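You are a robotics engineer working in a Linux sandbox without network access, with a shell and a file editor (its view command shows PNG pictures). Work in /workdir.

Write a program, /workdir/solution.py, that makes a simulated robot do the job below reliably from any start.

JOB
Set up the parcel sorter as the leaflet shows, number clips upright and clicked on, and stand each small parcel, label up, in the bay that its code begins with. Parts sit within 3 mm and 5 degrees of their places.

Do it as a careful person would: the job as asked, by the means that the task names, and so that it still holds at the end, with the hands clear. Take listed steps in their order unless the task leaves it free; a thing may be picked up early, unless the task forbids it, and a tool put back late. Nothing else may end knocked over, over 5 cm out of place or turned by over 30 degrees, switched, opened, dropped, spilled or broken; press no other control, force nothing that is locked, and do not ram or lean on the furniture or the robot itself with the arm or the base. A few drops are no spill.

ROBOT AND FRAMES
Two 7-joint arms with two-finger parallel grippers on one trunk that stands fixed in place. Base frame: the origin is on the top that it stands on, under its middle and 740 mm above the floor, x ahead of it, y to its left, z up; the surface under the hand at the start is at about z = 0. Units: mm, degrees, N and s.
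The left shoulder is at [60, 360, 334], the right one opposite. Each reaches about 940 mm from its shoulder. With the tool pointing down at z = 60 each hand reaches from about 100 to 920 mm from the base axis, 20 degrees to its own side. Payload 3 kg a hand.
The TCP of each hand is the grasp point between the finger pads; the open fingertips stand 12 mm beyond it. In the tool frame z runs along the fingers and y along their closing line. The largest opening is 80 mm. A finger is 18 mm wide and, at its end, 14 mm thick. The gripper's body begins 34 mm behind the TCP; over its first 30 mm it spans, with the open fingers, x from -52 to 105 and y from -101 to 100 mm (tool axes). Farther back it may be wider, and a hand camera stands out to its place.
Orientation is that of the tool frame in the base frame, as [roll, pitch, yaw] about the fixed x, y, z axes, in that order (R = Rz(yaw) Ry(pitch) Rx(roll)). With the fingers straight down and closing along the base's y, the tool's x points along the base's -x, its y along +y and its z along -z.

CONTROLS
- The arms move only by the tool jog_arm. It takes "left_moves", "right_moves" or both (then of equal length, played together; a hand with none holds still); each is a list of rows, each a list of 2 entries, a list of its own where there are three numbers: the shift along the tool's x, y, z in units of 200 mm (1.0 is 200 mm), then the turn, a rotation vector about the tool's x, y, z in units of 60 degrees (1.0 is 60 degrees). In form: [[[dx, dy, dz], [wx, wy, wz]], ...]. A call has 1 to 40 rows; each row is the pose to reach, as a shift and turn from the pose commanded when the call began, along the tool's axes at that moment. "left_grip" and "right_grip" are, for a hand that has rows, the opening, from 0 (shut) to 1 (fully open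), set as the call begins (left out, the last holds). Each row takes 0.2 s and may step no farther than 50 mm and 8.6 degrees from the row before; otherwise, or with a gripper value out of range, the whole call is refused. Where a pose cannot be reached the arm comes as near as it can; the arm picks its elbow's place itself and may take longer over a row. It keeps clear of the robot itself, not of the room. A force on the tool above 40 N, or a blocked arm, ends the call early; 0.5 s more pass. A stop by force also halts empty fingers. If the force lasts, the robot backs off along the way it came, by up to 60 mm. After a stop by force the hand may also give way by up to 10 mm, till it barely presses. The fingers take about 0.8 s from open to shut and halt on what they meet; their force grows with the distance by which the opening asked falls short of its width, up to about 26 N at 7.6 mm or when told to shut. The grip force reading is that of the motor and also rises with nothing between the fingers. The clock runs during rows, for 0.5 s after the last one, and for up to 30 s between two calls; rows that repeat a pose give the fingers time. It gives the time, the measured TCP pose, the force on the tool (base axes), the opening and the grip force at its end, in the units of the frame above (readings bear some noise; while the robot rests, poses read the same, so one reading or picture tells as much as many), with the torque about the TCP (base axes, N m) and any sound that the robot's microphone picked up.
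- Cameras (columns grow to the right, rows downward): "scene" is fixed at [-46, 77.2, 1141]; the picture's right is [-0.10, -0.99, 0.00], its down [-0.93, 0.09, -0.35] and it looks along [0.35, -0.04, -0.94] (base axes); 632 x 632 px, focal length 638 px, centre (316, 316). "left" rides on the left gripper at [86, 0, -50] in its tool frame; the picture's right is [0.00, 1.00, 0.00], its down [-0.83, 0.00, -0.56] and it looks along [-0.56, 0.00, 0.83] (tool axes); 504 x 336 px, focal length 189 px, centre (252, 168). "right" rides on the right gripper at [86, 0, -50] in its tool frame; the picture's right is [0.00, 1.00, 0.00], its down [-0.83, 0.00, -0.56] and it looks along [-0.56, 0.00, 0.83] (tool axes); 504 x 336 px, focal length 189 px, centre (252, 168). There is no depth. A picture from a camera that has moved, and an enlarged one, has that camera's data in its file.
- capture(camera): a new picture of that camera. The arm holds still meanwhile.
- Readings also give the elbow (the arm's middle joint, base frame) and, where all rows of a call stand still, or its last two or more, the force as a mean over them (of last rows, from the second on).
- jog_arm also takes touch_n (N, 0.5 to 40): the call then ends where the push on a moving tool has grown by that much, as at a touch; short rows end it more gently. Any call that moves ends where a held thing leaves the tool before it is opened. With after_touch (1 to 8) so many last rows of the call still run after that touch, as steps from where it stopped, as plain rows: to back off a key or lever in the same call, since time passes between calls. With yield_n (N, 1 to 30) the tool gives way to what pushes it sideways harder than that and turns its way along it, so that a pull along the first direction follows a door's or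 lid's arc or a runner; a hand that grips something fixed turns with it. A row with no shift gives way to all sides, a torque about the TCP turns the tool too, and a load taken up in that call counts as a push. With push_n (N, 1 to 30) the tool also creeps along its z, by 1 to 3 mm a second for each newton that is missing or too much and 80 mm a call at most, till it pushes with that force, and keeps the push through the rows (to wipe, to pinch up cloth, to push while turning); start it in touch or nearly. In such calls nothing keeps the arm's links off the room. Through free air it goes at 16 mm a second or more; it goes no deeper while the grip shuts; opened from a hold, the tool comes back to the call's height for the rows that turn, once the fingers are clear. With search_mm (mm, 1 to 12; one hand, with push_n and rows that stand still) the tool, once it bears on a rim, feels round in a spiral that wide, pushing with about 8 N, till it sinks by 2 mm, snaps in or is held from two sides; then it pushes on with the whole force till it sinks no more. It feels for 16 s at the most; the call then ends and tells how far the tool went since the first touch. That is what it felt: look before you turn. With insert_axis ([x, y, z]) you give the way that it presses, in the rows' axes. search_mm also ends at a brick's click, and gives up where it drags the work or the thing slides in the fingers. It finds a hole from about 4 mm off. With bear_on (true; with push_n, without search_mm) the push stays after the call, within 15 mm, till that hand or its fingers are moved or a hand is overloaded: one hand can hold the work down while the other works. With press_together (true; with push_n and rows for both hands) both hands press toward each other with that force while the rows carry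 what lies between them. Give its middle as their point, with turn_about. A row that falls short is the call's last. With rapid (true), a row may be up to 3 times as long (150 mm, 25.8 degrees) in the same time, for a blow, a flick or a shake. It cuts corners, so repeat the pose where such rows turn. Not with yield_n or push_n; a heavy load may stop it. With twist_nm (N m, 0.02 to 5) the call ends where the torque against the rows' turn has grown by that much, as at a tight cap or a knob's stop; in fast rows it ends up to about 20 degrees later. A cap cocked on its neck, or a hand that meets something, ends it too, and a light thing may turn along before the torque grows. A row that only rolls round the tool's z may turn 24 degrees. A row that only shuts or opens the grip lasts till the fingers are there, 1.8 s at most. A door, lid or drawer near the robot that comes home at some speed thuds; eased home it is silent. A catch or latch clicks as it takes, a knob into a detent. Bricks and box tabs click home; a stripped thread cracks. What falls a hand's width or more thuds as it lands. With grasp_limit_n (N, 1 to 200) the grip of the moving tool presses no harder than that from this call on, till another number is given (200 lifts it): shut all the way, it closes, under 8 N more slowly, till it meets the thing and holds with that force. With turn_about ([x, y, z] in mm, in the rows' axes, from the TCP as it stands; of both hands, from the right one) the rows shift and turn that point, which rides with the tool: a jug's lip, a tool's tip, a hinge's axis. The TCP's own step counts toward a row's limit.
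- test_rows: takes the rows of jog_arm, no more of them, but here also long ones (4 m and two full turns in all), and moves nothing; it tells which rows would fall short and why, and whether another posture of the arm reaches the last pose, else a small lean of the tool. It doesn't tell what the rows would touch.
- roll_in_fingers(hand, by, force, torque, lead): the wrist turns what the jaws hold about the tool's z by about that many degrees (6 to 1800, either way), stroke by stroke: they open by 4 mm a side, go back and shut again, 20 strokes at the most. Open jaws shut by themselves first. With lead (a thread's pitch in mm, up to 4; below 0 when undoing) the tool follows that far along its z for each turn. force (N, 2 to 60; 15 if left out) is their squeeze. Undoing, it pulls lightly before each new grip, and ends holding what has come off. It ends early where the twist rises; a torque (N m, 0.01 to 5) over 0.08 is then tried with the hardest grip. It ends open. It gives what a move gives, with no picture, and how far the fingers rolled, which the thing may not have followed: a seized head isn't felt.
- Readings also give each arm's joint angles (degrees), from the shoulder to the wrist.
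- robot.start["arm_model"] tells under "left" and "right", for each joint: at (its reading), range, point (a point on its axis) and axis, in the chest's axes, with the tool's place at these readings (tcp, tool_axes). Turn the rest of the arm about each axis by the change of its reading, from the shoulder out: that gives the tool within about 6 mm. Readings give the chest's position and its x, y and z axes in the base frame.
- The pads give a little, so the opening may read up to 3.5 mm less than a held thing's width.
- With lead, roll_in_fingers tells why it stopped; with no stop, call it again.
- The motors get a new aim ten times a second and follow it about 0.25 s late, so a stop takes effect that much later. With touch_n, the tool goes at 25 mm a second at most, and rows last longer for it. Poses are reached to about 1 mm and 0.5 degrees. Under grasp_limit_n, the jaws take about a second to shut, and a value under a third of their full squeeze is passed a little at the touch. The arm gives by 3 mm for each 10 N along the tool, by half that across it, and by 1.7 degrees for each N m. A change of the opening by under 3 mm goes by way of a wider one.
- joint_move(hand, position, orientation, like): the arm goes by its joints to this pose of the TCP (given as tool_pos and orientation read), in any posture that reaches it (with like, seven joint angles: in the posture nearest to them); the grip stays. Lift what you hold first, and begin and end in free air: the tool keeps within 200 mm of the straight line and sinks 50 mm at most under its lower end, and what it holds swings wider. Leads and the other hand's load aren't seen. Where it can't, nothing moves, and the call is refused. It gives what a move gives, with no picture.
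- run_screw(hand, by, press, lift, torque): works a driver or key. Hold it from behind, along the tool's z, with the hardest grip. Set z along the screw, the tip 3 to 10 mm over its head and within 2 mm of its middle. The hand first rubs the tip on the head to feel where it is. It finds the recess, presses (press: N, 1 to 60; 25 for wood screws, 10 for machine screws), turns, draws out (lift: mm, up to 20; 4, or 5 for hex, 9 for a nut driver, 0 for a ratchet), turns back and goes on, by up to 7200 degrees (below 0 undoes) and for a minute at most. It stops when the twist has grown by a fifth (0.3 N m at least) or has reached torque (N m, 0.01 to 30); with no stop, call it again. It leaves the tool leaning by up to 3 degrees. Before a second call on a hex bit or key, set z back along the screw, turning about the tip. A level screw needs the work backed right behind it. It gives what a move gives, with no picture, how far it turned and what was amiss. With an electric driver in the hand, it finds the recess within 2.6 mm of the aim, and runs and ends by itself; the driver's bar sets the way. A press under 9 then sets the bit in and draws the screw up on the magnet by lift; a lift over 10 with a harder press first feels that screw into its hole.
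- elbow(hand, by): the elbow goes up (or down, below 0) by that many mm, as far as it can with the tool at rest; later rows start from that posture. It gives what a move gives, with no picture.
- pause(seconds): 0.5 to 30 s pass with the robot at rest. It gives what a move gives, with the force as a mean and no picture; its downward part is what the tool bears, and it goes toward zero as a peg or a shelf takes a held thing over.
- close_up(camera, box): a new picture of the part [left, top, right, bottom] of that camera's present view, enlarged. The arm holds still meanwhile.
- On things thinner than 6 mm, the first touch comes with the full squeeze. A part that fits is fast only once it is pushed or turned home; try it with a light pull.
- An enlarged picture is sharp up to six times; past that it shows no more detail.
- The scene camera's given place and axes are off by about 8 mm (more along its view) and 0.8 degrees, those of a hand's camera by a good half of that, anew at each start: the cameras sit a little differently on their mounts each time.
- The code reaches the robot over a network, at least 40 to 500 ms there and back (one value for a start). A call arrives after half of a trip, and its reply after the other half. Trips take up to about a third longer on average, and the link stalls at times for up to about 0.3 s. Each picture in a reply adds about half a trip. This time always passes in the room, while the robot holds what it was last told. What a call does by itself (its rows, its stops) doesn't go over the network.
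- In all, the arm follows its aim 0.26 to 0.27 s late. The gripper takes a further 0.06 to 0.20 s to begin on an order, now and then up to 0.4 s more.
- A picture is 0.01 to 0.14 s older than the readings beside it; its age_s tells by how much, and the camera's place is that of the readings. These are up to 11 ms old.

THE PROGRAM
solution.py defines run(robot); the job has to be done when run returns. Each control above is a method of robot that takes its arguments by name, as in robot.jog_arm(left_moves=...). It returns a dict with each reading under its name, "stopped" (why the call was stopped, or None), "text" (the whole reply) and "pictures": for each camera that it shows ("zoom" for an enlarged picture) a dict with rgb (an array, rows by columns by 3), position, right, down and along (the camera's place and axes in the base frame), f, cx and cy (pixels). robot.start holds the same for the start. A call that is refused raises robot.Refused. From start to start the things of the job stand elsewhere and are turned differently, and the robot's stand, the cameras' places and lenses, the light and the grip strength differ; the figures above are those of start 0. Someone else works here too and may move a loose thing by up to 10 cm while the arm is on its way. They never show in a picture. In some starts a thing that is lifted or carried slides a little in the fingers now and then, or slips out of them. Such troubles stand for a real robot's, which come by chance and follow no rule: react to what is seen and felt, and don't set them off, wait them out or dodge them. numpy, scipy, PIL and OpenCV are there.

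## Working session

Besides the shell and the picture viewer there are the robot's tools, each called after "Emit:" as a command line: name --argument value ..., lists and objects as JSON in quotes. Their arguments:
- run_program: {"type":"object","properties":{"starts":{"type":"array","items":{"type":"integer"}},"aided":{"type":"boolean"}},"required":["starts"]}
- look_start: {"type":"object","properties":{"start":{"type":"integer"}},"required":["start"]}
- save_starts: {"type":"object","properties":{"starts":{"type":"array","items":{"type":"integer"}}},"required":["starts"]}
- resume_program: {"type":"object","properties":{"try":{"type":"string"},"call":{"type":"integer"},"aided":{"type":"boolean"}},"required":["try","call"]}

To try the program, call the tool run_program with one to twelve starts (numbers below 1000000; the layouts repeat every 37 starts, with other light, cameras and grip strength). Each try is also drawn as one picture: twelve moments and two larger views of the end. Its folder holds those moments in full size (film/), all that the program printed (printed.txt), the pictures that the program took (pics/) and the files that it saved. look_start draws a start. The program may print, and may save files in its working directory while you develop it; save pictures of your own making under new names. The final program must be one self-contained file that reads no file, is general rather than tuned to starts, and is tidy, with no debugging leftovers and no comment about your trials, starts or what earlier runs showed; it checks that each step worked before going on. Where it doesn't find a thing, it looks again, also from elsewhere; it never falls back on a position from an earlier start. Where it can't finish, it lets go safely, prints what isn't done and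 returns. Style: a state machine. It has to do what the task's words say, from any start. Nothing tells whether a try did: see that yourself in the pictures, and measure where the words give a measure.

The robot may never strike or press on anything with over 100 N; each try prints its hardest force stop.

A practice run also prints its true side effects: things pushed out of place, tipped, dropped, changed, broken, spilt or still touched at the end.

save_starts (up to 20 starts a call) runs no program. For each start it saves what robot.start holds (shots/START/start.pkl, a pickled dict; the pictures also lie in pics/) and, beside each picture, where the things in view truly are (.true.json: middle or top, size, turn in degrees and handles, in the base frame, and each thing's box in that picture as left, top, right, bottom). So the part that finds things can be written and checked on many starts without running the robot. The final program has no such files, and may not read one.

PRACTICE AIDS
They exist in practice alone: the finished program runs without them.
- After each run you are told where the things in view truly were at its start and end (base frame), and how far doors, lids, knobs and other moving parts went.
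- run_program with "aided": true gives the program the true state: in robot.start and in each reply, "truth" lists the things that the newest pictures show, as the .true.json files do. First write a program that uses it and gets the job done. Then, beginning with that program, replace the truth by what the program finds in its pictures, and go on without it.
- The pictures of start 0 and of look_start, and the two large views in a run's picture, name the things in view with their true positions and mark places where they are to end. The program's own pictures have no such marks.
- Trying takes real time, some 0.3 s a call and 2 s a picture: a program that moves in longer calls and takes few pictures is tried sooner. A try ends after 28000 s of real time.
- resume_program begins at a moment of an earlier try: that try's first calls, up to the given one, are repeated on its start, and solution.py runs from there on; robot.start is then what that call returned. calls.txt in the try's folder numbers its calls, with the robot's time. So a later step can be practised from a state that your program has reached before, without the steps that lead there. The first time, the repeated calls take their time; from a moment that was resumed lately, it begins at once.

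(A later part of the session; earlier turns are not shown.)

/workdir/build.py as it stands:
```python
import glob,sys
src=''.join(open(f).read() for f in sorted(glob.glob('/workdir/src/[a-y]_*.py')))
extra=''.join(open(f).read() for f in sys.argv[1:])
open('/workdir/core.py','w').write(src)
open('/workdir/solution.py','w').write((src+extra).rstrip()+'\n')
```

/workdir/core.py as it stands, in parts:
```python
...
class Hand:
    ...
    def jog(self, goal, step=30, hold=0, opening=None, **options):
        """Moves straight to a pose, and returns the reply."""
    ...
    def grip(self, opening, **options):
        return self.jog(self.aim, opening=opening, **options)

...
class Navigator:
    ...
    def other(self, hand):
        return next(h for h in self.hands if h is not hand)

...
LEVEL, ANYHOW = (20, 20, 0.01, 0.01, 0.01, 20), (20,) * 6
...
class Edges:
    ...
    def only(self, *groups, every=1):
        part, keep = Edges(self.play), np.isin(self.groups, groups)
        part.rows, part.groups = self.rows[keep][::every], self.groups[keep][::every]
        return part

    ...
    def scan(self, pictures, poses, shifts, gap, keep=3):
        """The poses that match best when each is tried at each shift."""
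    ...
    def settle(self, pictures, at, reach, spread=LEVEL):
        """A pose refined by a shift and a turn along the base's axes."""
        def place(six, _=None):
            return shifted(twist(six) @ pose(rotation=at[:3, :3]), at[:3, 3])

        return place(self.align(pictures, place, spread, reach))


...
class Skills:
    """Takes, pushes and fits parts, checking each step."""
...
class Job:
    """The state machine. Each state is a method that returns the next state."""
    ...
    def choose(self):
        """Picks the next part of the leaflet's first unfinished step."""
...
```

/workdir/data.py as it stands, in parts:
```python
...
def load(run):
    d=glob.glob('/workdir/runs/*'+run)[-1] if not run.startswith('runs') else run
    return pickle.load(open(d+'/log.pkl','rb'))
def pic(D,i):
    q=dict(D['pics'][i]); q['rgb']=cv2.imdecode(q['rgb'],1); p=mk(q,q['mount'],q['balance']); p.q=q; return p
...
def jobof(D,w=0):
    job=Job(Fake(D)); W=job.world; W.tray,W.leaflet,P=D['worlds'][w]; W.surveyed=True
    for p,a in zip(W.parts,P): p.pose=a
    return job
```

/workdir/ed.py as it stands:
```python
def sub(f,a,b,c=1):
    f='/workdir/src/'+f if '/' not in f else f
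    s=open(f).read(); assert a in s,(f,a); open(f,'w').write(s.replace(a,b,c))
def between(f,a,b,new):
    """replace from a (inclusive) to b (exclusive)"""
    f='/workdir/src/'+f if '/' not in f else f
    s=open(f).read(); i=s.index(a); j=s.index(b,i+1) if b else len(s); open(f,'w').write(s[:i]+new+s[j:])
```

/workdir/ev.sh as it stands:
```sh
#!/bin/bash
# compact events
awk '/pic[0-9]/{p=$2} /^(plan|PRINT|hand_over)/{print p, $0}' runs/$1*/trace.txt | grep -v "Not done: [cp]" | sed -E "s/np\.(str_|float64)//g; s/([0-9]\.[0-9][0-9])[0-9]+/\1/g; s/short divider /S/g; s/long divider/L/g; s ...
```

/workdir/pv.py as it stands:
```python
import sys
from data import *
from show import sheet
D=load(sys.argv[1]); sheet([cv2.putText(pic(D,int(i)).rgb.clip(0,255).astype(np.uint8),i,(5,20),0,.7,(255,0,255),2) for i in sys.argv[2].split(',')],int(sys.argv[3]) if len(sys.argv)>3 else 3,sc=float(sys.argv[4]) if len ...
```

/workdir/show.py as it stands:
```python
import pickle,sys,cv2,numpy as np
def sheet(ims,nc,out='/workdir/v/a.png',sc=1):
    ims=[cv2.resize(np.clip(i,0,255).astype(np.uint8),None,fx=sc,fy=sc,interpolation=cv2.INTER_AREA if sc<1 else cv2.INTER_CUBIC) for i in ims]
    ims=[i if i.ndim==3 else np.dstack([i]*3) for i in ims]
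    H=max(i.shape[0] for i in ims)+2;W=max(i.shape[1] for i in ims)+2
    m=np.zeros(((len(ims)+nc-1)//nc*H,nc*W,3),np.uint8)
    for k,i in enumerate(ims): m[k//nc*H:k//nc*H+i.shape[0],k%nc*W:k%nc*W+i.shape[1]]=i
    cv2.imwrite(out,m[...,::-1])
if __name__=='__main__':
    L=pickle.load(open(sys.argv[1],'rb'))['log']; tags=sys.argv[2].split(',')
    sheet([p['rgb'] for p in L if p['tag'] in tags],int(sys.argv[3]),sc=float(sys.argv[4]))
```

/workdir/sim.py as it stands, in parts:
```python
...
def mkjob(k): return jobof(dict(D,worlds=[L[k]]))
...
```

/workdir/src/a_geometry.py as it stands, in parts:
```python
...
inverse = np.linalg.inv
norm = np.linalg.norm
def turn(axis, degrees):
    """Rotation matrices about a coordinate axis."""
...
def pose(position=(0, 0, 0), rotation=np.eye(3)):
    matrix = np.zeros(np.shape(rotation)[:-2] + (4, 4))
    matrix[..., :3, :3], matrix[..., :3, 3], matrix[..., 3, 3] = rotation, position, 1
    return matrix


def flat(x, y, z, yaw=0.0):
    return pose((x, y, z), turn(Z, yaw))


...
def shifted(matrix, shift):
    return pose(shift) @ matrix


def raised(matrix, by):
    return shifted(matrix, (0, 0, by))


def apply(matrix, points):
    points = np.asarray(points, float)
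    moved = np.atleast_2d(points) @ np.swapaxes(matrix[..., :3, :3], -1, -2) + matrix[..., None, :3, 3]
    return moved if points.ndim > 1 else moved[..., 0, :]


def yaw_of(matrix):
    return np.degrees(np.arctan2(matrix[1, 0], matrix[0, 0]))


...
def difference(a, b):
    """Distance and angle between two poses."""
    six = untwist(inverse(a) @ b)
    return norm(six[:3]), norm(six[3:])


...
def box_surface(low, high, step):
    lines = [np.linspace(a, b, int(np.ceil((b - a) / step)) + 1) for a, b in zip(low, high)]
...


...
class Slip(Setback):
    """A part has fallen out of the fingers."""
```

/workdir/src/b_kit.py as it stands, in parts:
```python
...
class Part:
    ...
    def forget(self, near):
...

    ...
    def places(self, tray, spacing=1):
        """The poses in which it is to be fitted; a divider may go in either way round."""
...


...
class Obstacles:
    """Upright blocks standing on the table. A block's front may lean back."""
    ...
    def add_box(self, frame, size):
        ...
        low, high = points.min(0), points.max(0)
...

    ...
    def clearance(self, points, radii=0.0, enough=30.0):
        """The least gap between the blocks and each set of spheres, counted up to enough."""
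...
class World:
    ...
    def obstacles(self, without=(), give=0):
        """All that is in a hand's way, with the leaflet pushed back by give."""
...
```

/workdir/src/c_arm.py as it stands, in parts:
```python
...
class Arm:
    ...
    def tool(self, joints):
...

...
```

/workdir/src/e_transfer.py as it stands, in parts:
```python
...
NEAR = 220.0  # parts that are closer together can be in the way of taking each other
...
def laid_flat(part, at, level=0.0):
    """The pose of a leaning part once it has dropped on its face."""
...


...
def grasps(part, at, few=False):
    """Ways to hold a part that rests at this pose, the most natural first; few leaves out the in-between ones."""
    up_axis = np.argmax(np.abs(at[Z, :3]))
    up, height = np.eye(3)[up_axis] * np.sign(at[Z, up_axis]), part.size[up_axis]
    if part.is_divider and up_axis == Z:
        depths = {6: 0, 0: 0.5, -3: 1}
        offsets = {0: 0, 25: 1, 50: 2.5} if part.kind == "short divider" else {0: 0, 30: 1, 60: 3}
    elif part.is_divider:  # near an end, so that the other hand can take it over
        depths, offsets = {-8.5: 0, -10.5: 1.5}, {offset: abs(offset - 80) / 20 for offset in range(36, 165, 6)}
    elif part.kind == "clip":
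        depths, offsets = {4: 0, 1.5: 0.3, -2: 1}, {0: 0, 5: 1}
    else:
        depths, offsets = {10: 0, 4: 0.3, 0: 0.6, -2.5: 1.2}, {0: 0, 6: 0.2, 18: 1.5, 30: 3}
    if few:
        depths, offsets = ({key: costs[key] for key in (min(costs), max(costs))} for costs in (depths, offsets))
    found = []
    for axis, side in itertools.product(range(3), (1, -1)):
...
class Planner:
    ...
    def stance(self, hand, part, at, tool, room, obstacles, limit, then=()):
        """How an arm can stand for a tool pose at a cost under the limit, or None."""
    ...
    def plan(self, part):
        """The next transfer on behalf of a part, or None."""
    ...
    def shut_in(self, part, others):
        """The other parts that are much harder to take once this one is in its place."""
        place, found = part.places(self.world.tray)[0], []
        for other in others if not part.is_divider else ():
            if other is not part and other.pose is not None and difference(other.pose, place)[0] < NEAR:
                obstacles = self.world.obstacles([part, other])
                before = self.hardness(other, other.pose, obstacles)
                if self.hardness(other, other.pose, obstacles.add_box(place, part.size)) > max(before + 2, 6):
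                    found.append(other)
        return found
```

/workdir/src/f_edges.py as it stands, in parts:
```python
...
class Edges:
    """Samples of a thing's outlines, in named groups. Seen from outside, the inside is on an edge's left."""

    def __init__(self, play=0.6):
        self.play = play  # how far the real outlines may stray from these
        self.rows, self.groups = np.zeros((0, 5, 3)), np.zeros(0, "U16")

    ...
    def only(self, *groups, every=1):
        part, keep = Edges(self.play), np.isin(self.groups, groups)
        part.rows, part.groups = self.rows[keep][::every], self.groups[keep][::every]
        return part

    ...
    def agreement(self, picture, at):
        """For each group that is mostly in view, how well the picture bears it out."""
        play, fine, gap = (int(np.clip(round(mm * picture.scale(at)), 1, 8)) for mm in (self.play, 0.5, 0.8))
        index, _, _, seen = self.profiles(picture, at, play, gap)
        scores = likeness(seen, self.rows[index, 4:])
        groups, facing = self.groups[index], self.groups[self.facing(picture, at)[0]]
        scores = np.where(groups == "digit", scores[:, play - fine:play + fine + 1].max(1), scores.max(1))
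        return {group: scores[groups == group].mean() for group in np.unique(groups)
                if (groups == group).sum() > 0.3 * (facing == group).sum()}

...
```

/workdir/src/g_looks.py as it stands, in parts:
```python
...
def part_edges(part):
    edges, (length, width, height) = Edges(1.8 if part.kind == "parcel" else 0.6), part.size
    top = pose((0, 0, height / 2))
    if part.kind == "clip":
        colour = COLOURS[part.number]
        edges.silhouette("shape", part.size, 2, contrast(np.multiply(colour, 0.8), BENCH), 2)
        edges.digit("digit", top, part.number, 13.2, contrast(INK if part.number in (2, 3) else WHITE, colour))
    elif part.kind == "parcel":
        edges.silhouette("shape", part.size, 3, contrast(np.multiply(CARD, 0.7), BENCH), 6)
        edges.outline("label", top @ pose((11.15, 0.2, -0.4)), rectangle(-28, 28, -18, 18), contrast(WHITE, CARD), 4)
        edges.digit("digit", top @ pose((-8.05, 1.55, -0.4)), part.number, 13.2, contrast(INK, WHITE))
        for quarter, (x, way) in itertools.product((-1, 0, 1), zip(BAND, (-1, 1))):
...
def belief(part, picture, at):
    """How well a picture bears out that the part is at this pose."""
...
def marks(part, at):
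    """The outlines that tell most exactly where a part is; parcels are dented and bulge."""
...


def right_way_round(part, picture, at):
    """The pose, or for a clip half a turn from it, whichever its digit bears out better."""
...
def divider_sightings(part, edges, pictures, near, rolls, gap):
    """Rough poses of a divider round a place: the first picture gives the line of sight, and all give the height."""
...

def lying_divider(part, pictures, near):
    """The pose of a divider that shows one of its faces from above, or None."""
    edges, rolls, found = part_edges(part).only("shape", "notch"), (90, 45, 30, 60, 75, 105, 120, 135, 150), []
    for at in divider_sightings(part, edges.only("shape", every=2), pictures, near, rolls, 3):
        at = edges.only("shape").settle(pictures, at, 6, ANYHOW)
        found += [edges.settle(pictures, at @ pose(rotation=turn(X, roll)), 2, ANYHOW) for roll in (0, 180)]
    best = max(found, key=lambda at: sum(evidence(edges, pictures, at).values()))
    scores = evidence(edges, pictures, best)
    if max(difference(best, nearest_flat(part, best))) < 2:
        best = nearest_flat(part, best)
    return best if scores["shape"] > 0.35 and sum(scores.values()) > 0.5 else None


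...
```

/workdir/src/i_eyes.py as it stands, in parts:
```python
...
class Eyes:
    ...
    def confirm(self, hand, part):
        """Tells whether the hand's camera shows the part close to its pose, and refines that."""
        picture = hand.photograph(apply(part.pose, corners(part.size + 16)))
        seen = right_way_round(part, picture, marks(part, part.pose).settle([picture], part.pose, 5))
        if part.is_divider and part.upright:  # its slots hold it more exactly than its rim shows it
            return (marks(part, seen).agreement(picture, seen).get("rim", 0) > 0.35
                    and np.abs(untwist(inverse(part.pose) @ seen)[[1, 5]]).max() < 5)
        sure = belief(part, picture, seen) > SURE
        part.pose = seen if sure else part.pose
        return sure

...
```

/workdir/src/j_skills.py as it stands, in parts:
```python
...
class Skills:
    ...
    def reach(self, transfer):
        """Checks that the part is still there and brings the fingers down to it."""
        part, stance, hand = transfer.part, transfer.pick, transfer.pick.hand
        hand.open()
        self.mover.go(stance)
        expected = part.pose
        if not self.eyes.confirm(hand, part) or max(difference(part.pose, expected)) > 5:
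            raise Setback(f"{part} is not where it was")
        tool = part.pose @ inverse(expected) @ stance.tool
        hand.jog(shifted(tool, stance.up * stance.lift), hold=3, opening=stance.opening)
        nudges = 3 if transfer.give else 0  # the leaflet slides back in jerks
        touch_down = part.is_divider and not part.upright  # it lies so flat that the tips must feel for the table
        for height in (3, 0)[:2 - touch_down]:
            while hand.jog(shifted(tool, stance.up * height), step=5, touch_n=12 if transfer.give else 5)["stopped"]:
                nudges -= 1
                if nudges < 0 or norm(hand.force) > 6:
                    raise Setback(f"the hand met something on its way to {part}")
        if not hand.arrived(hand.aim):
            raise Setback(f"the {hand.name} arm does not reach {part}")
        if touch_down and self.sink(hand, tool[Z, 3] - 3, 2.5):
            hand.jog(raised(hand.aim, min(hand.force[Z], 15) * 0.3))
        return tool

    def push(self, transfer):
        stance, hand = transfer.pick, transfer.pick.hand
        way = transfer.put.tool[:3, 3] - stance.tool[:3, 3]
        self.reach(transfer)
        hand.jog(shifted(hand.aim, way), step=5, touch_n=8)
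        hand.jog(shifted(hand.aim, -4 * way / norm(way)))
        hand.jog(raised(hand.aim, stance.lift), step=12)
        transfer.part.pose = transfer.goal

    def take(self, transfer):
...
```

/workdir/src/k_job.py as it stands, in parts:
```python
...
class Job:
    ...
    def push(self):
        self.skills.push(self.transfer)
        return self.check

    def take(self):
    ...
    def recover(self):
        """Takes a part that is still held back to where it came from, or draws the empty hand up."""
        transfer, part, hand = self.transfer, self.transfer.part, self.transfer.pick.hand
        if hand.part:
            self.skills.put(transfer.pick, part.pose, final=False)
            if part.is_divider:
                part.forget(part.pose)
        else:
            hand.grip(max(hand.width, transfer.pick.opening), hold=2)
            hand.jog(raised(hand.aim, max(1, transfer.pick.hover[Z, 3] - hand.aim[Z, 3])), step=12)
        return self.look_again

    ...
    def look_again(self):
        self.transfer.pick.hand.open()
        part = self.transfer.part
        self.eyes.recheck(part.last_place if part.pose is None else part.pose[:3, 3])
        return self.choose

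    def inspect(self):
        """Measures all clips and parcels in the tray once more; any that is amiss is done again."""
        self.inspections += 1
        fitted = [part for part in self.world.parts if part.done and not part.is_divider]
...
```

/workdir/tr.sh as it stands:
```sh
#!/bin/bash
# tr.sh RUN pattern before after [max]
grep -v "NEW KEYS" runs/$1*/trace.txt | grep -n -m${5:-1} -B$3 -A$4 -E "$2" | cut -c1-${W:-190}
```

View /workdir/v/a.png

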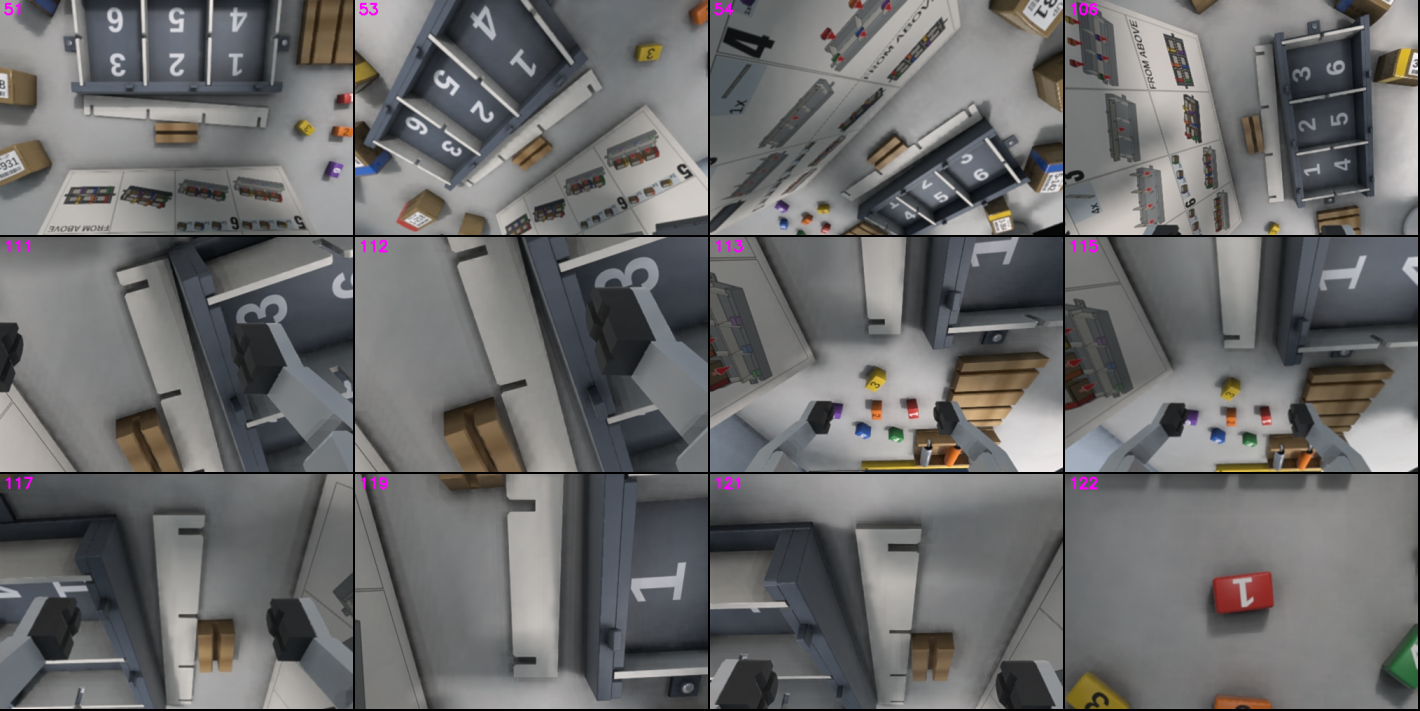

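```bash
cd /workdir && cat > e.py <<'EOF'
from ed import *
f='g_looks.py'
between(f,'def lying_divider(part, pictures, near):','    best = max(found, key=lambda at: sum(evidence','''def notched(part, pictures, at):
    """The pose of a lying divider, shifted along its length until its notches match, and refined."""
    edges, shifts = marks(part, at), at[:3, X] * np.arange(-45, 46, 1.5)[:, None]
    return edges.scan(pictures, [at], shifts, 1.5)[0]


def lying_divider(part, pictures, near):
    """The pose of a divider that shows one of its faces from above, or None."""
    edges, rolls, found = part_edges(part).only("shape", "notch"), (90, 45, 30, 60, 75, 105, 120, 135, 150), []
    for at in divider_sightings(part, edges.only("shape", every=2), pictures, near, rolls, 3):
        at = edges.only("shape").settle(pictures, at, 6, ANYHOW)
        found += [edges.settle(pictures, notched(part, pictures, way_up), 2, ANYHOW)
                  for way_up in at @ pose(rotation=turn(X, (0, 180)))]
''')
sub(f,'''match, and refined."""
    edges, shifts = marks(part, at), at[:3, X] * np.arange(-45, 46, 1.5)[:, None]
    return edges.scan(pictures, [at], shifts, 1.5)[0]''','''match."""
    shifts = at[:3, X] * np.arange(-45, 46, 1.5)[:, None]
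    return part_edges(part).only("shape", "notch").scan(pictures, [at], shifts, 1.5)[0]''')
sub('i_eyes.py','''        seen = right_way_round(part, picture, marks(part, part.pose).settle([picture], part.pose, 5))
''','''        at = notched(part, [picture], part.pose) if part.is_divider and not part.upright else part.pose
        seen = right_way_round(part, picture, marks(part, at).settle([picture], at, 5))
''')
f='j_skills.py'
sub(f,'''        touch_down = part.is_divider and not part.upright  # it lies so flat that the tips must feel for the table
''','''        touch_down = part.is_divider and not part.upright and bool(transfer.grasp)  # the tips must feel for the table
''')
sub(f,'''        hand.jog(shifted(hand.aim, way), step=5, touch_n=8)
        hand.jog(shifted(hand.aim, -4 * way / norm(way)))
        hand.jog(raised(hand.aim, stance.lift), step=12)
        transfer.part.pose = transfer.goal
''','''        end = shifted(hand.aim, way)
        hand.jog(end, step=5, touch_n=8)
        transfer.part.pose = shifted(transfer.goal, hand.aim[:3, 3] - end[:3, 3])
        hand.jog(shifted(hand.aim, -4 * way / norm(way)))
        hand.jog(raised(hand.aim, stance.lift), step=12)
''')
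f='k_job.py'
sub(f,'''        self.skills.push(self.transfer)
        return self.check
''','''        part = self.transfer.part
        self.skills.push(self.transfer)
        if part.is_divider:  # it may have swung round or dropped flat
            part.forget(part.pose)
            return self.look_again
        return self.check
''')
sub(f,'''            hand.grip(max(hand.width, transfer.pick.opening), hold=2)
''','''            if hand.width > 2:
                hand.grip(max(hand.width, transfer.pick.opening), hold=2)
''')
f='e_transfer.py'
sub(f,'for offset in range(36, 165, 6)}','for offset in range(36, 145, 6)}')
sub(f,'''        for other in others if not part.is_divider else ():
            if other is not part and other.pose is not None and difference(other.pose, place)[0] < NEAR:
''','''        for other in (other for other in others if not (other is part or other.is_divider or part.is_divider)):
            if other.pose is not None and difference(other.pose, place)[0] < NEAR:
''')
EOF
python e.py; python build.py dev_log.py; cat > t3.py <<'EOF'
from data import *
D=load('052_start245'); job=jobof(D); p=job.world.parts[4]
for I in (range(51,56),range(56,61),range(106,111)):
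    at=lying_divider(p,[pic(D,i) for i in I],np.array([465,55,0.])); print(at if at is None else (at[:3,3],yaw_of(at),at[:3,Z]))
for i in (112,113,115,117,119,121):
    q=pic(D,i); a=marks(p,at).settle([q],notched(p,[q],at@flat(25,0,0)),5); print(i,a[:3,3],round(belief(p,q,a),2))
EOF
python t3.py
cat > simL.py <<'EOF'
from sim import *
def one(a):
    k,j,dx,dy,yaw,roll=a
    job=mkjob(k); W=job.world; P=job.planner; out=[]; t0=time.time()
    for p in W.parts[:4]:
        if p is not W.parts[j]: p.pose=p.places(W.tray)[0]; p.done=True
    part=W.parts[j]; part.pose=laid_flat(part,W.tray@flat(dx,dy,0,yaw)@pose(rotation=turn(X,roll)))
    skin=apply(part.pose,box_surface(-part.size/2,part.size/2,10))
    for o in W.parts[5:]:
        if o.pose is not None and Obstacles().add_box(o.pose,o.size).clearance(skin)<1: o.pose=None
    if W.obstacles([part]).clearance(skin)<-1: return '%s impossible'%(a,)
    for n in range(9):
        T=P.plan(part)
        if T is None: out.append('FAIL'); break
        if T.onward: out.append('relay %.0f@%.0f'%(T.pick.cost,T.grasp.tool[0,3])); break
        out.append('%s%d%s'%(T.part.kind[0].upper(),T.part.number,'' if T.grasp else ' push(%d,%d) %.0f'%(*(T.goal-T.part.pose)[:2,3],T.cost))); T.part.pose=T.goal
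    else: out.append('LOOP')
    return '%s [%ds] '%(a,time.time()-t0)+'; '.join(out)
if __name__=='__main__':
    r=np.random.default_rng(int(sys.argv[1]))
    jobs=[(int(r.integers(37)),4,dx,int(r.integers(-8,8)),90+int(r.integers(-4,5)),int(r.choice((90,-90)))) for dx in (116,192) for _ in range(int(sys.argv[2]))]
    with mp.Pool(2) as pool:
        for r in pool.imap(one,jobs): print(r,flush=True)
EOF
python simL.py 0 12
```

```text
(array([425.7 ,  54.02,   2.5 ]), np.float64(85.81583005201277), array([-1.  ,  0.07, -0.  ]))
(array([425.55,  54.05,   2.5 ]), np.float64(85.81224842052413), array([-1.  ,  0.07, -0.  ]))
(array([426.03,  54.7 ,   2.5 ]), np.float64(85.86378399997085), array([-1.  ,  0.07,  0.  ]))
112 [427.23  58.08   2.5 ] 1.07
113 [427.12  58.25   2.5 ] 0.15
115 [426.66  57.66   2.5 ] 1.15
117 [426.6   59.62   2.5 ] 1.0
119 [426.56  56.5    2.5 ] 1.04
121 [427.05  57.16   2.5 ] 1.01
(31, 4, 116, 2, 90, 90) [1s] L0 push(0,70) 6; relay 3@144
(11, 4, 116, -8, 86, 90) [9s] C2; P4; L0 push(10,149) 7; relay 2@114
(6, 4, 116, 5, 91, -90) [1s] L0 push(1,-69) 9; relay 6@-144
(18, 4, 116, 1, 94, -90) [1s] L0 push(4,-69) 10; relay 8@-144
(23, 4, 116, 0, 91, -90) [1s] L0 push(1,-69) 10; relay 7@-144
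(10, 4, 116, 5, 92, 90) [11s] C4; L0 push(1,-34) 22; L0 push(1,-34) 22; relay 12@-144
(14, 4, 116, 5, 90, 90) [9s] C5; L0 push(0,149) 7; relay 1@84
(28, 4, 116, 3, 93, 90) [6s] P4; L0 push(-3,69) 6; relay 4@144
(3, 4, 116, 5, 86, -90) [5s] L0 push(-2,-34) 21; L0 push(7,109) 16; relay 12@144
(2, 4, 116, -4, 90, 90) [6s] P5; L0 push(0,-70) 6; relay 3@-138
(14, 4, 116, -8, 86, 90) [3s] L0 push(-4,-69) 13; relay 10@-138
(0, 4, 116, 2, 90, -90) [4s] C3; L0 push(0,-70) 6; relay 3@-144
(9, 4, 192, 1, 92, 90) [19s] L0 push(1,-34) 22; L0 push(1,-34) 23; C1; P2; L0 push(5,-149) 11; relay 3@-138
(17, 4, 192, 7, 93, -90) [18s] L0 push(1,-34) 21; L0 push(1,-34) 22; C4; P4; L0 push(-10,189) 9; relay 3@138
(14, 4, 192, 2, 94, -90) impossible
(31, 4, 192, 3, 92, 90) [2s] L0 push(-5,149) 9; relay 2@114
(32, 4, 192, -6, 91, -90) [18s] L0 push(0,-34) 22; L0 push(0,-34) 22; L0 push(0,-34) 22; P2; P4; P4; relay 4@-144
(31, 4, 192, 0, 89, 90) [2s] L0 push(2,149) 7; relay 2@120
(15, 4, 192, -1, 92, -90) impossible
(2, 4, 192, 6, 90, 90) [13s] L0 push(0,-35) 22; L0 push(0,-35) 22; L0 push(0,-35) 22; P5; relay 8@-144
(24, 4, 192, 1, 88, 90) [9s] L0 push(-1,-34) 22; P1; L0 push(-2,-69) 9; relay 6@-144
(26, 4, 192, 1, 90, 90) [12s] L0 push(0,-35) 22; L0 push(0,-35) 22; P2; L0 push(0,190) 7; relay 3@144
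(28, 4, 192, -2, 88, -90) [15s] L0 push(-1,-34) 22; L0 push(-1,-34) 23; L0 push(-1,-34) 23; P4; relay 6@-138
(9, 4, 192, -5, 92, -90) [20s] L0 push(1,-34) 22; L0 push(1,-34) 23; C1; P2; L0 push(5,-149) 11; relay 3@-138
```

```bash
cd /workdir && cat > e.py <<'EOF'
from ed import *
f='f_edges.py'
sub(f,'''    def __init__(self, play=0.6):
        self.play = play  # how far the real outlines may stray from these
''','''    def __init__(self, play=0.6, share=0.3):
        self.play = play  # how far the real outlines may stray from these
        self.share = share  # how much of a group has to be in view for it to count
''')
sub(f,'Edges(self.play), np','Edges(self.play, self.share), np')
sub(f,'> 0.3 * (facing == group)','> self.share * (facing == group)')
sub(f,'For each group that is mostly in view,','For each group that is in view,')
sub('g_looks.py','''    edges, (length, width, height) = Edges(1.8 if part.kind == "parcel" else 0.6), part.size
    top = pose((0, 0, height / 2))
''','''    length, width, height = part.size
    edges, top = Edges(1.8 if part.kind == "parcel" else 0.6, min(0.3, 60 / length)), pose((0, 0, height / 2))
''')
EOF
python e.py; cat > dev_f.py <<'EOF'


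def _long_drops(T=1300):
    put=Skills.put; choose=Job.choose
    def dropping(self,stance,goal,final):
        hand=stance.hand; part=hand.part; W=self.world
        if final and part.number==0 and not getattr(part,'dropped',0):
            part.dropped=1; r=np.random.default_rng(int(abs(hand.tool[:3,3].sum())*100)); s=r.choice((-1,1))
            at=hand.aim@hand.held
            hand.jog(pose(at[:3,3]+(s*r.uniform(8,14),0,-25),turn(Y,s*12)@at[:3,:3])@inverse(hand.held)) if s<0 else hand.jog(pose(at[:3,3]+(17,0,-15),turn(Y,3)@at[:3,:3])@inverse(hand.held))
            hand.part=None; hand.grip(50,hold=8); part.forget(hand.tool); part.setbacks=0
            raise Slip(f'{part} DROPPED')
        return put(self,stance,goal,final)
    Skills.put=dropping
    def limited(self):
        for p in self.world.parts[5:]: p.setbacks=99
        if self.hands[0].readings['t']>T or all(p.done or p.setbacks>6 for p in self.world.parts):
            del self.world.parts[5:]; return None
        return choose(self)
    Job.choose=limited
_long_drops()
EOF
python build.py dev_f.py dev_log.py; python t3.py | tail -6; ./ev.sh 052_start245 | sed -n 46,64p
```

```text
112 [427.23  58.08   2.5 ] 1.07
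113 [427.12  58.25   2.5 ] 1.14
115 [426.66  57.66   2.5 ] 1.15
117 [426.6   59.62   2.5 ] 1.0
119 [426.56  56.5    2.5 ] 1.04
121 [427.05  57.16   2.5 ] 1.01
pic130 plan clip 2 -> Tclip 2 left grasp P[0. 0. 6.][180. 0. 90.] cost 1.8 pick 0.0 open 46 put 1.0 open 36 
pic132 clip 2 slipped out of the fingers.
pic143 plan clip 2 -> Tclip 2 right grasp P[-11.4 12.4 7. ][-120.4 -49.7 -116.2] cost 21.6 pick 12.8 open 50 put 0.6 open 46 
pic144 the fingers did not shut on clip 2.
pic145 plan clip 2 -> Tclip 2 right grasp P[-9.7 6.6 6.5][-113.7 -43.4 -120.9] cost 20.3 pick 12.1 open 50 put 0.5 open 46 
pic146 clip 2 is not where it was.
pic147 plan clip 2 -> Tclip 2 right grasp P[-6.8 14.4 -0.4][88.2 33.3 24.3] cost 12.4 pick 4.0 open 53 put 0.6 open 43 
pic149 clip 2 slipped out of the fingers.
pic162 plan clip 2 -> None cpu11.1
pic162 there is no way to move clip 2.
pic162 plan clip 3 -> Tclip 3 left grasp P[0. 0. 6.][180. 0. 180.] cost 2.3 pick 0.9 open 35 put 1.0 open 25 
pic166 plan clip 4 -> Tclip 4 left grasp P[0. 0. 8.5][180. 0. -90.] cost 8.9 pick 0.3 open 46 put 7.7 open 36 
pic170 plan clip 5 -> Tclip 5 left grasp P[0. 0. 8.5][180. 0. -90.] cost 3.2 pick 0.3 open 46 put 2.4 open 36 
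pic174 plan clip 6 -> Tclip 6 left grasp P[0. 0. 6.][180. 0. 90.] cost 1.4 pick 0.0 open 46 put 1.0 open 36 
pic178 plan clip 2 -> Tclip 2 left grasp P[ 0. -10.5 0. ][ 37.2 71.4 125.7] cost 14.2 pick 8.8 open 80 put 0.6 open 39 
pic182 plan clip 2 -> Tclip 2 left grasp P[ 0. -10.5 0. ][180. -75. 90.] cost 7.7 pick 2.4 open 46 put 0.4 open 36 
pic200 plan clip 2 -> Tclip 2 left grasp P[0. 0. 6.][180. 0. 90.] cost 1.3 pick 0.0 open 46 put 1.0 open 36 
pic204 plan parcel 1 -> Tparcel 1 right grasp P[ 6. 0. 27.][180. 0. 0.] cost 3.8 pick 2.9 open 71 put 0.1 open 61 
pic208 plan parcel 2 -> Tparcel 2 right grasp P[ 6. 0. 26.][180. 0. 0.] cost 1.1 pick 0.3 open 67 put 0.0 open 57 
```

Emit:
run_program --starts '[245,253,228]' --aided true

```text
start 245: the program ran to its end; ended at 516 s after 391 calls; force stops 0; side effects: none; picture: runs/053_start245/film.png
truly, at the start (base frame, mm): short divider middle [296.0, 402.0, 22.0], turned 0.0 degrees; short divider middle [296.0, 364.0, 22.0], turned 0.0 degrees; short divider middle [296.0, 326.0, 22.0], turned 0.0 degrees; short divider middle [296.0, 288.0, 22.0], turned 0.0 degrees; long divider middle [466.0, 55.0, 22.0], turned -90.0 degrees; small parcel middle [384.0, -248.0, 31.0], turned 81.0 degrees; small parcel middle [525.0, -385.0, 36.0], turned -4.0 degrees; small parcel middle [147.0, -20.0, 28.0], turned 164.0 degrees; small parcel middle [521.0, -243.0, 34.0], turned 112.0 degrees; small parcel middle [222.0, -157.0, 29.0], turned 145.0 degrees; small parcel middle [196.0, -290.0, 38.0], turned -68.0 degrees; number clip middle [403.0, 367.0, 10.0], turned -84.0 degrees; number clip middle [464.0, 367.0, 10.0], turned 84.0 degrees; number clip middle [457.0, 295.0, 10.0],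 turned -130.0 degrees; number clip middle [434.0, 453.0, 10.0], turned 143.0 degrees; number clip middle [498.0, 433.0, 10.0], turned -56.0 degrees
truly, at the end (base frame, mm): short divider middle [311.0, -103.0, 24.0], turned 0.0 degrees; short divider middle [311.0, 2.0, 24.0], turned 0.0 degrees; short divider middle [311.0, 107.0, 24.0], turned 0.0 degrees; short divider middle [311.0, 212.0, 24.0], turned 0.0 degrees; long divider middle [312.0, 55.0, 24.0], turned -90.0 degrees; small parcel middle [384.0, -248.0, 31.0], turned 81.0 degrees; small parcel middle [525.0, -385.0, 36.0], turned -4.0 degrees; small parcel middle [147.0, -20.0, 28.0], turned 164.0 degrees; small parcel middle [521.0, -243.0, 34.0], turned 112.0 degrees; small parcel middle [222.0, -157.0, 29.0], turned 145.0 degrees; small parcel middle [196.0, -290.0, 38.0], turned -68.0 degrees; number clip middle [403.0, 367.0, 10.0], turned -84.0 degrees; number clip middle [464.0, 367.0, 10.0], turned 84.0 degrees; number clip middle [457.0, 295.0, 10.0], turned -130.0 degrees; number clip middle [434.0, 453.0, 10.0], turned 143.0 degrees; number clip middle [498.0, 433.0, 10.0], turned -56.0 degrees
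Setback: short divider 3 slipped out of the fingers.
Setback: long divider DROPPED.
off
calls 391 pics 59 t 516.0

start 253: the program ran to its end; ended at 522 s after 338 calls; force stops 0; side effects: none; picture: runs/053_start253/film.png
truly, at the start (base frame, mm): short divider middle [296.0, 302.0, 22.0], turned 0.0 degrees; short divider middle [296.0, 264.0, 22.0], turned 0.0 degrees; short divider middle [296.0, 226.0, 22.0], turned 0.0 degrees; short divider middle [296.0, 188.0, 22.0], turned 0.0 degrees; long divider middle [466.0, -45.0, 22.0], turned -90.0 degrees; small parcel middle [410.0, -386.0, 31.0], turned 93.0 degrees; small parcel middle [271.0, -443.0, 36.0], turned 46.0 degrees; small parcel middle [310.0, -557.0, 28.0], turned 20.0 degrees; small parcel middle [577.0, -398.0, 34.0], turned -6.0 degrees; small parcel middle [127.0, -179.0, 29.0], turned 120.0 degrees; small parcel middle [304.0, -330.0, 38.0], turned 154.0 degrees; number clip middle [552.0, 188.0, 10.0], turned 59.0 degrees; number clip middle [137.0, 129.0, 10.0], turned -157.0 degrees; number clip middle [465.0, 286.0, 10.0], turned 84.0 degrees; number clip middle [172.0, -92.0, 10.0], turned 130.0 degrees; number clip middle [131.0, 262.0, 10.0], turned 36.0 degrees
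truly, at the end (base frame, mm): short divider middle [311.0, -203.0, 24.0], turned 0.0 degrees; short divider middle [311.0, -98.0, 24.0], turned 0.0 degrees; short divider middle [311.0, 7.0, 24.0], turned 0.0 degrees; short divider middle [311.0, 112.0, 24.0], turned 0.0 degrees; long divider middle [311.0, -45.0, 24.0], turned -90.0 degrees; small parcel middle [410.0, -386.0, 31.0], turned 93.0 degrees; small parcel middle [271.0, -443.0, 36.0], turned 46.0 degrees; small parcel middle [310.0, -557.0, 28.0], turned 20.0 degrees; small parcel middle [577.0, -398.0, 34.0], turned -6.0 degrees; small parcel middle [127.0, -179.0, 29.0], turned 120.0 degrees; small parcel middle [619.0, 359.0, 38.0], turned -135.0 degrees; number clip middle [552.0, 188.0, 10.0], turned 59.0 degrees; number clip middle [137.0, 129.0, 10.0], turned -157.0 degrees; number clip middle [465.0, 286.0, 10.0], turned 84.0 degrees; number clip middle [172.0, -92.0, 10.0], turned 130.0 degrees; number clip middle [131.0, 262.0, 10.0], turned 36.0 degrees
Setback: long divider DROPPED.
off
calls 338 pics 56 t 522.0

start 228: the program ran to its end; ended at 560 s after 403 calls; force stops 0; side effects: none; picture: runs/053_start228/film.png
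truly, at the start (base frame, mm): short divider middle [296.0, 402.0, 22.0], turned 0.0 degrees; short divider middle [296.0, 364.0, 22.0], turned 0.0 degrees; short divider middle [296.0, 326.0, 22.0], turned 0.0 degrees; short divider middle [296.0, 288.0, 22.0], turned 0.0 degrees; long divider middle [466.0, 55.0, 22.0], turned -90.0 degrees; small parcel middle [221.0, -458.0, 31.0], turned -137.0 degrees; small parcel middle [526.0, -373.0, 36.0], turned -19.0 degrees; small parcel middle [212.0, -238.0, 28.0], turned -51.0 degrees; small parcel middle [496.0, -235.0, 34.0], turned -40.0 degrees; small parcel middle [144.0, 23.0, 29.0], turned 169.0 degrees; small parcel middle [56.0, -172.0, 38.0], turned 121.0 degrees; number clip middle [100.0, 166.0, 10.0], turned -102.0 degrees; number clip middle [162.0, 116.0, 10.0], turned 51.0 degrees; number clip middle [414.0, 112.0, 10.0], turned 108.0 degrees; number clip middle [457.0, 269.0, 10.0], turned 176.0 degrees; number clip middle [490.0, 387.0, 10.0], turned -119.0 degrees
truly, at the end (base frame, mm): short divider middle [312.0, -102.0, 24.0], turned 0.0 degrees; short divider middle [311.0, 3.0, 24.0], turned 0.0 degrees; short divider middle [311.0, 108.0, 24.0], turned 0.0 degrees; short divider middle [311.0, 213.0, 24.0], turned 0.0 degrees; long divider middle [311.0, 55.0, 24.0], turned -90.0 degrees; small parcel middle [221.0, -458.0, 31.0], turned -137.0 degrees; small parcel middle [526.0, -373.0, 36.0], turned -19.0 degrees; small parcel middle [212.0, -238.0, 28.0], turned -51.0 degrees; small parcel middle [496.0, -235.0, 34.0], turned -40.0 degrees; small parcel middle [144.0, 23.0, 29.0], turned 169.0 degrees; small parcel middle [56.0, -172.0, 38.0], turned 121.0 degrees; number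 clip middle [100.0, 166.0, 10.0], turned -102.0 degrees; number clip middle [162.0, 116.0, 10.0], turned 51.0 degrees; number clip middle [414.0, 112.0, 10.0], turned 108.0 degrees; number clip middle [457.0, 269.0, 10.0], turned 176.0 degrees; number clip middle [490.0, 387.0, 10.0], turned -119.0 degrees
Setback: short divider 2 slipped out of the fingers.
Setback: long divider DROPPED.
off
calls 403 pics 58 t 559.8
```

```bash
cd /workdir && for s in 245 253 228; do ./ev.sh 053_start$s | grep -A30 DROPPED | grep -v "NOTE sta"; done; python pv.py 052_start245 139,141,144,146,147,148,158,160,162,179,180,181 4 0.7
```

```text
pic51 L DROPPED.
pic56 NOTE lyi [467.9 54.4 18.4 -65.3 -72.2 74.1] {notch: 0.64, shape: 0.62}
pic56 plan L -> TL left grasp P[120. -11. 0.][-90. 0. 0.] cost 4.6 pick 4.1 open 54 put 0.1 open 80 
pic57 hand_over TL left grasp P[120. -11. 0.][-90. 0. 0.] cost 4.6 pick 4.1 open 54 put 0.1 open 80 
pic58 off
pic58 calls 391 pics 59 t 516.0
pic42 L DROPPED.
pic47 NOTE lyi [425.5 -46.9 2.4 -70.6 -66.5 67.1] {notch: 0.64, shape: 0.50}
pic47 plan L -> TL left grasp None cost 6.5 pick 3.2 open 5 put 3.2 open 5 
pic53 NOTE lyi [ 420.3 -117.9 2.3 -72.6 -68.4 65.8] {notch: 0.64, shape: 0.50}
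pic53 plan L -> TL left grasp P[-144. -13. -0.][-90. 0. 0.] cost 6.7 pick 5.1 open 54 put 0.9 open 80 
pic54 hand_over TL left grasp P[-144. -13. -0.][-90. 0. 0.] cost 6.7 pick 5.1 open 54 put 0.9 open 80 
pic55 off
pic55 calls 338 pics 56 t 522.0
pic49 L DROPPED.
pic55 NOTE lyi [454.5 51.8 18.7 -71.6 -59.2 62.8] {notch: 0.64, shape: 0.61}
pic55 plan L -> TL right grasp P[-90. -11. 0.][ 90. 0. 180.] cost 7.8 pick 6.0 open 39 put 0.1 open 80 
pic56 hand_over TL right grasp P[-90. -11. 0.][ 90. 0. 180.] cost 7.8 pick 6.0 open 39 put 0.1 open 80 
pic57 off
pic57 calls 403 pics 58 t 559.8
```

View /workdir/v/a.png

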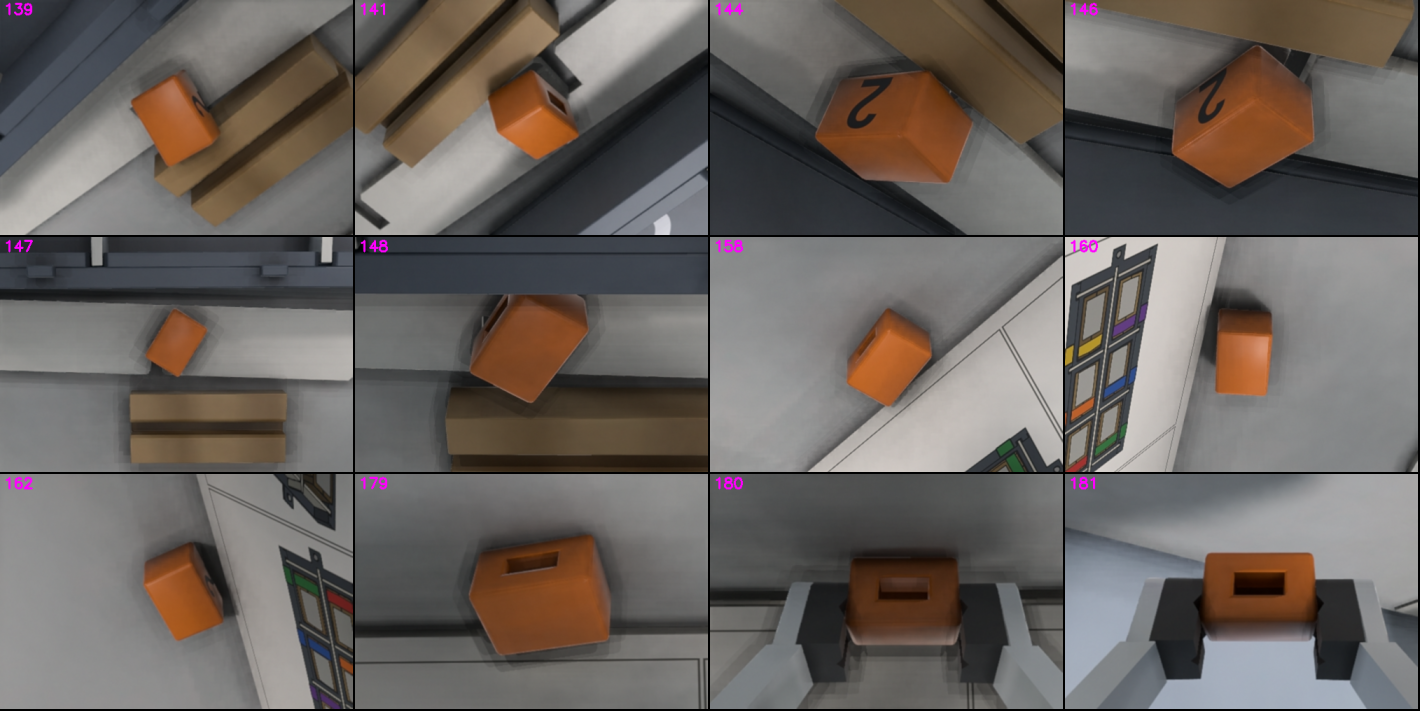

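```bash
cd /workdir && echo == 241; ./tr.sh 052_start241 "put SETBACK parcel 6 does not" 70 0 | grep -v close_up | cut -c1-150 | sed -E 's/^[0-9]+-//' | head -32; ./ev.sh 052_start241 | tail -9;  echo == 244;  ./ev.sh 052_start244 | grep -A1 -B3 "clip 6 does"
```

```text
== 241
  #713 joint_move REFUSED it found no way there; nothing moved right [-48. -45.  -1. 135.  -1.  76.   0.] [array([ 22.,  59.,  70.,  96., -59.,  7
  #714 t1217 joint r [ 334.1 -618.   536.2] w 79.6 F [-0.3 -0.2  0.1] M [-2  4 -2]    [-40 -45  -2 135  -2  69   1]
  #715 joint_move REFUSED it found no way there; nothing moved right [-48. -45.  -1. 135.  -1.  76.   0.] [array([ 22.,  59.,  70.,  96., -59.,  7
  #716 joint_move REFUSED it found no way there; nothing moved right [-44. -45.  -1. 135.  -1.  72.   1.] [array([ 22.,  59.,  70.,  96., -59.,  7
  #717 joint_move REFUSED it found no way there; nothing moved right [-60. -45.   0. 135.   0.  90.   0.] [array([ 22.,  59.,  70.,  96., -59.,  7
  #718 joint_move REFUSED it found no way there; nothing moved right [-50. -45.  -1. 135.  -1.  79.   1.] [array([ 22.,  59.,  70.,  96., -59.,  7
  #719 joint_move REFUSED it found no way there; nothing moved right [-45. -45.  -1. 135.  -1.  74.   1.] [array([ 22.,  59.,  70.,  96., -59.,  7
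  #720 t1220 joint r [ 318.9 -622.7  529.2] w 79.6 F [-0.6  0.2  0. ] M [-5  1  1]    [-42 -45  -3 135  -2  72   2]
  #721 joint_move REFUSED it found no way there; nothing moved right [-45. -45.  -1. 135.  -1.  74.   1.] [array([ 22.,  59.,  70.,  96., -59.,  7
  #722 t1222 joint l [ 219.8 -282.5  491.8] w 49.8 F [-0.7 -0.5 -2. ] M [-1 -5  1]    [  40   32   56   63  -26   97 -104]
  #723 t1226 joint l [548.2 240.3 509.5] w 49.8 F [ 0.1 -0.1 -0.9] M [3 4 0]    [ -8  -6  26  99 -13  94 -52]
  #724 t1229 joint l [213.9 625.4 491.6] w 49.8 F [-0.4 -0.5 -1.2] M [-3  5  1]    [-60 -45   0 135   0  90   0]
  #725 t1230 joint r [ 213.2 -626.2  492.1] w 79.6 F [-0.1  0.7  0.5] M [5 0 3]    [-60 -45   0 135   0  90   0]
  #726 t1234 joint l [473.2 360.7 340.2] w 49.8 F [ 0.6 -0.7 -1.7] M [ 2 -1 -2]    [-10 -24  10 142   1  62 -15]
  #727 t1236 joint l [274.9 -19.8 173.8] w 49.8 F [ 1.2  0.5 -1.7] M [ 3 -2 -2]    [ 36  -3  24 149   2  34 -31]
held_pose left P[-29.8  -0.2  37.9][180.    0.2 179.7] -> P[-29.8  -0.2  37.9][180.    0.2 179.7] cpu0.0
  #729 t1238 jog_a l [275.3 -19.6 174. ] w 49.8 F [-0.4 -0.1 -1.4] M [-1  1 -2]    
  #730 t1241 jog_a l [275.2 -20.  118.4] w 49.8 F [-0.2  0.2  0.5] M [ 5  2 -1] {'touch_n': 3} stopped in row 13 (left hand): the force on the too
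  #731 t1243 jog_a l [275.1 -19.7 118.3] w 49.8 F [-0.5 -0.2  4.9] M [10  1 -1]    
  #732 t1244 jog_a l [275.  -18.6 124. ] w 49.8 F [ 0.7  0.5 -2. ] M [3 2 2]    
held_pose left P[-29.8  -0.2  37.9][180.    0.2 179.7] -> P[-29.8  -0.2  37.9][180.    0.2 179.7] cpu0.0
  #734 t1246 jog_a l [275.8 -18.1 125. ] w 49.8 F [-0.2  0.6 -1.3] M [ 9 -2 -3]    
  #735 t1247 jog_a l [275.9 -18.7 118.8] w 49.8 F [ 0.4 -0.4  0.9] M [6 2 0] {'touch_n': 3} stopped in row 3 (left hand): the force on the tool ch
  #736 t1249 jog_a l [275.2 -19.8 118.4] w 49.8 F [0.2 0.2 7. ] M [16  2 -1]    
  #737 t1250 jog_a l [275.4 -19.  125.9] w 49.8 F [ 0.5  0.5 -1.8] M [4 3 0]    
held_pose left P[-29.8  -0.2  37.9][180.    0.2 179.7] -> P[-29.8  -0.2  37.9][180.    0.2 179.7] cpu0.0
  #739 t1252 jog_a l [275.1 -21.5 126.5] w 49.8 F [ 0.4  0.4 -1. ] M [ 3 -3 -1]    
  #740 t1254 jog_a l [275.6 -21.5 118.3] w 49.8 F [ 0.  -0.7 -0.2] M [1 4 1] {'touch_n': 3} stopped in row 4 (left hand): the force on the tool ch
  #741 t1255 jog_a l [275.6 -22.5 117.5] w 49.8 F [-0.2 -0.6  7.3] M [18  7  2]    
  #742 t1256 jog_a l [276.3 -21.1 125. ] w 49.8 F [ 0.5 -0.1 -1.6] M [ 4  2 -1]    
held_pose left P[-29.8  -0.2  37.9][180.    0.2 179.7] -> P[-29.8  -0.2  37.9][180.    0.2 179.7] cpu0.0
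  #744 t1258 jog_a l [277.2 -20.7 124.8] w 49.8 F [ 0.4 -0.2 -1.2] M [ 5 -2 -2]    
pic83 plan parcel 4 -> Tparcel 4 right grasp P[ 0. 0. 24.][180. 0. 0.] cost 4.9 pick 1.5 open 72 put 3.1 open 57 
pic87 plan parcel 5 -> Tparcel 5 right grasp P[ 0. 0. 29.][180. 0. 180.] cost 5.4 pick 0.6 open 69 put 4.0 open 59 
pic89 parcel 5 slipped out of the fingers.
pic100 plan parcel 5 -> Tparcel 5 right grasp P[ 0. 0. 29.][180. 0. 0.] cost 4.7 pick 0.8 open 69 put 3.1 open 59 
pic104 plan parcel 6 -> Tparcel 6 left grasp P[-30. 0. 38.][180. 0. 180.] cost 8.1 pick 7.0 open 68 put 0.4 open 58 
pic115 parcel 6 does not go into its place.
pic131 plan parcel 6 -> Tparcel 6 left grasp P[-6. 0. 40.5][180. 0. 180.] cost 6.1 pick 5.4 open 68 put 0.1 open 58 
pic147 off p4:1.3 p5:1.6
pic147 calls 861 pics 148 t 1437.7
== 244
pic90 plan clip 5 -> Tclip 5 right grasp P[ 0. -10.5 0. ][180. -75. 90.] cost 8.7 pick 2.8 open 46 put 1.5 open 36 
pic108 plan clip 5 -> Tclip 5 left grasp P[0. 0. 6.][180. 0. 90.] cost 1.9 pick 0.4 open 46 put 1.0 open 36 
pic112 plan clip 6 -> Tclip 6 left grasp P[ 0. 0. 12.][180. -25. -90.] cost 7.4 pick 3.6 open 46 put 3.2 open 36 
pic123 clip 6 does not go into its place.
pic125 plan clip 6 -> Tclip 6 left grasp P[ 0. 0. 12.][180. 15. 90.] cost 8.2 pick 4.2 open 46 put 2.8 open 36 
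```

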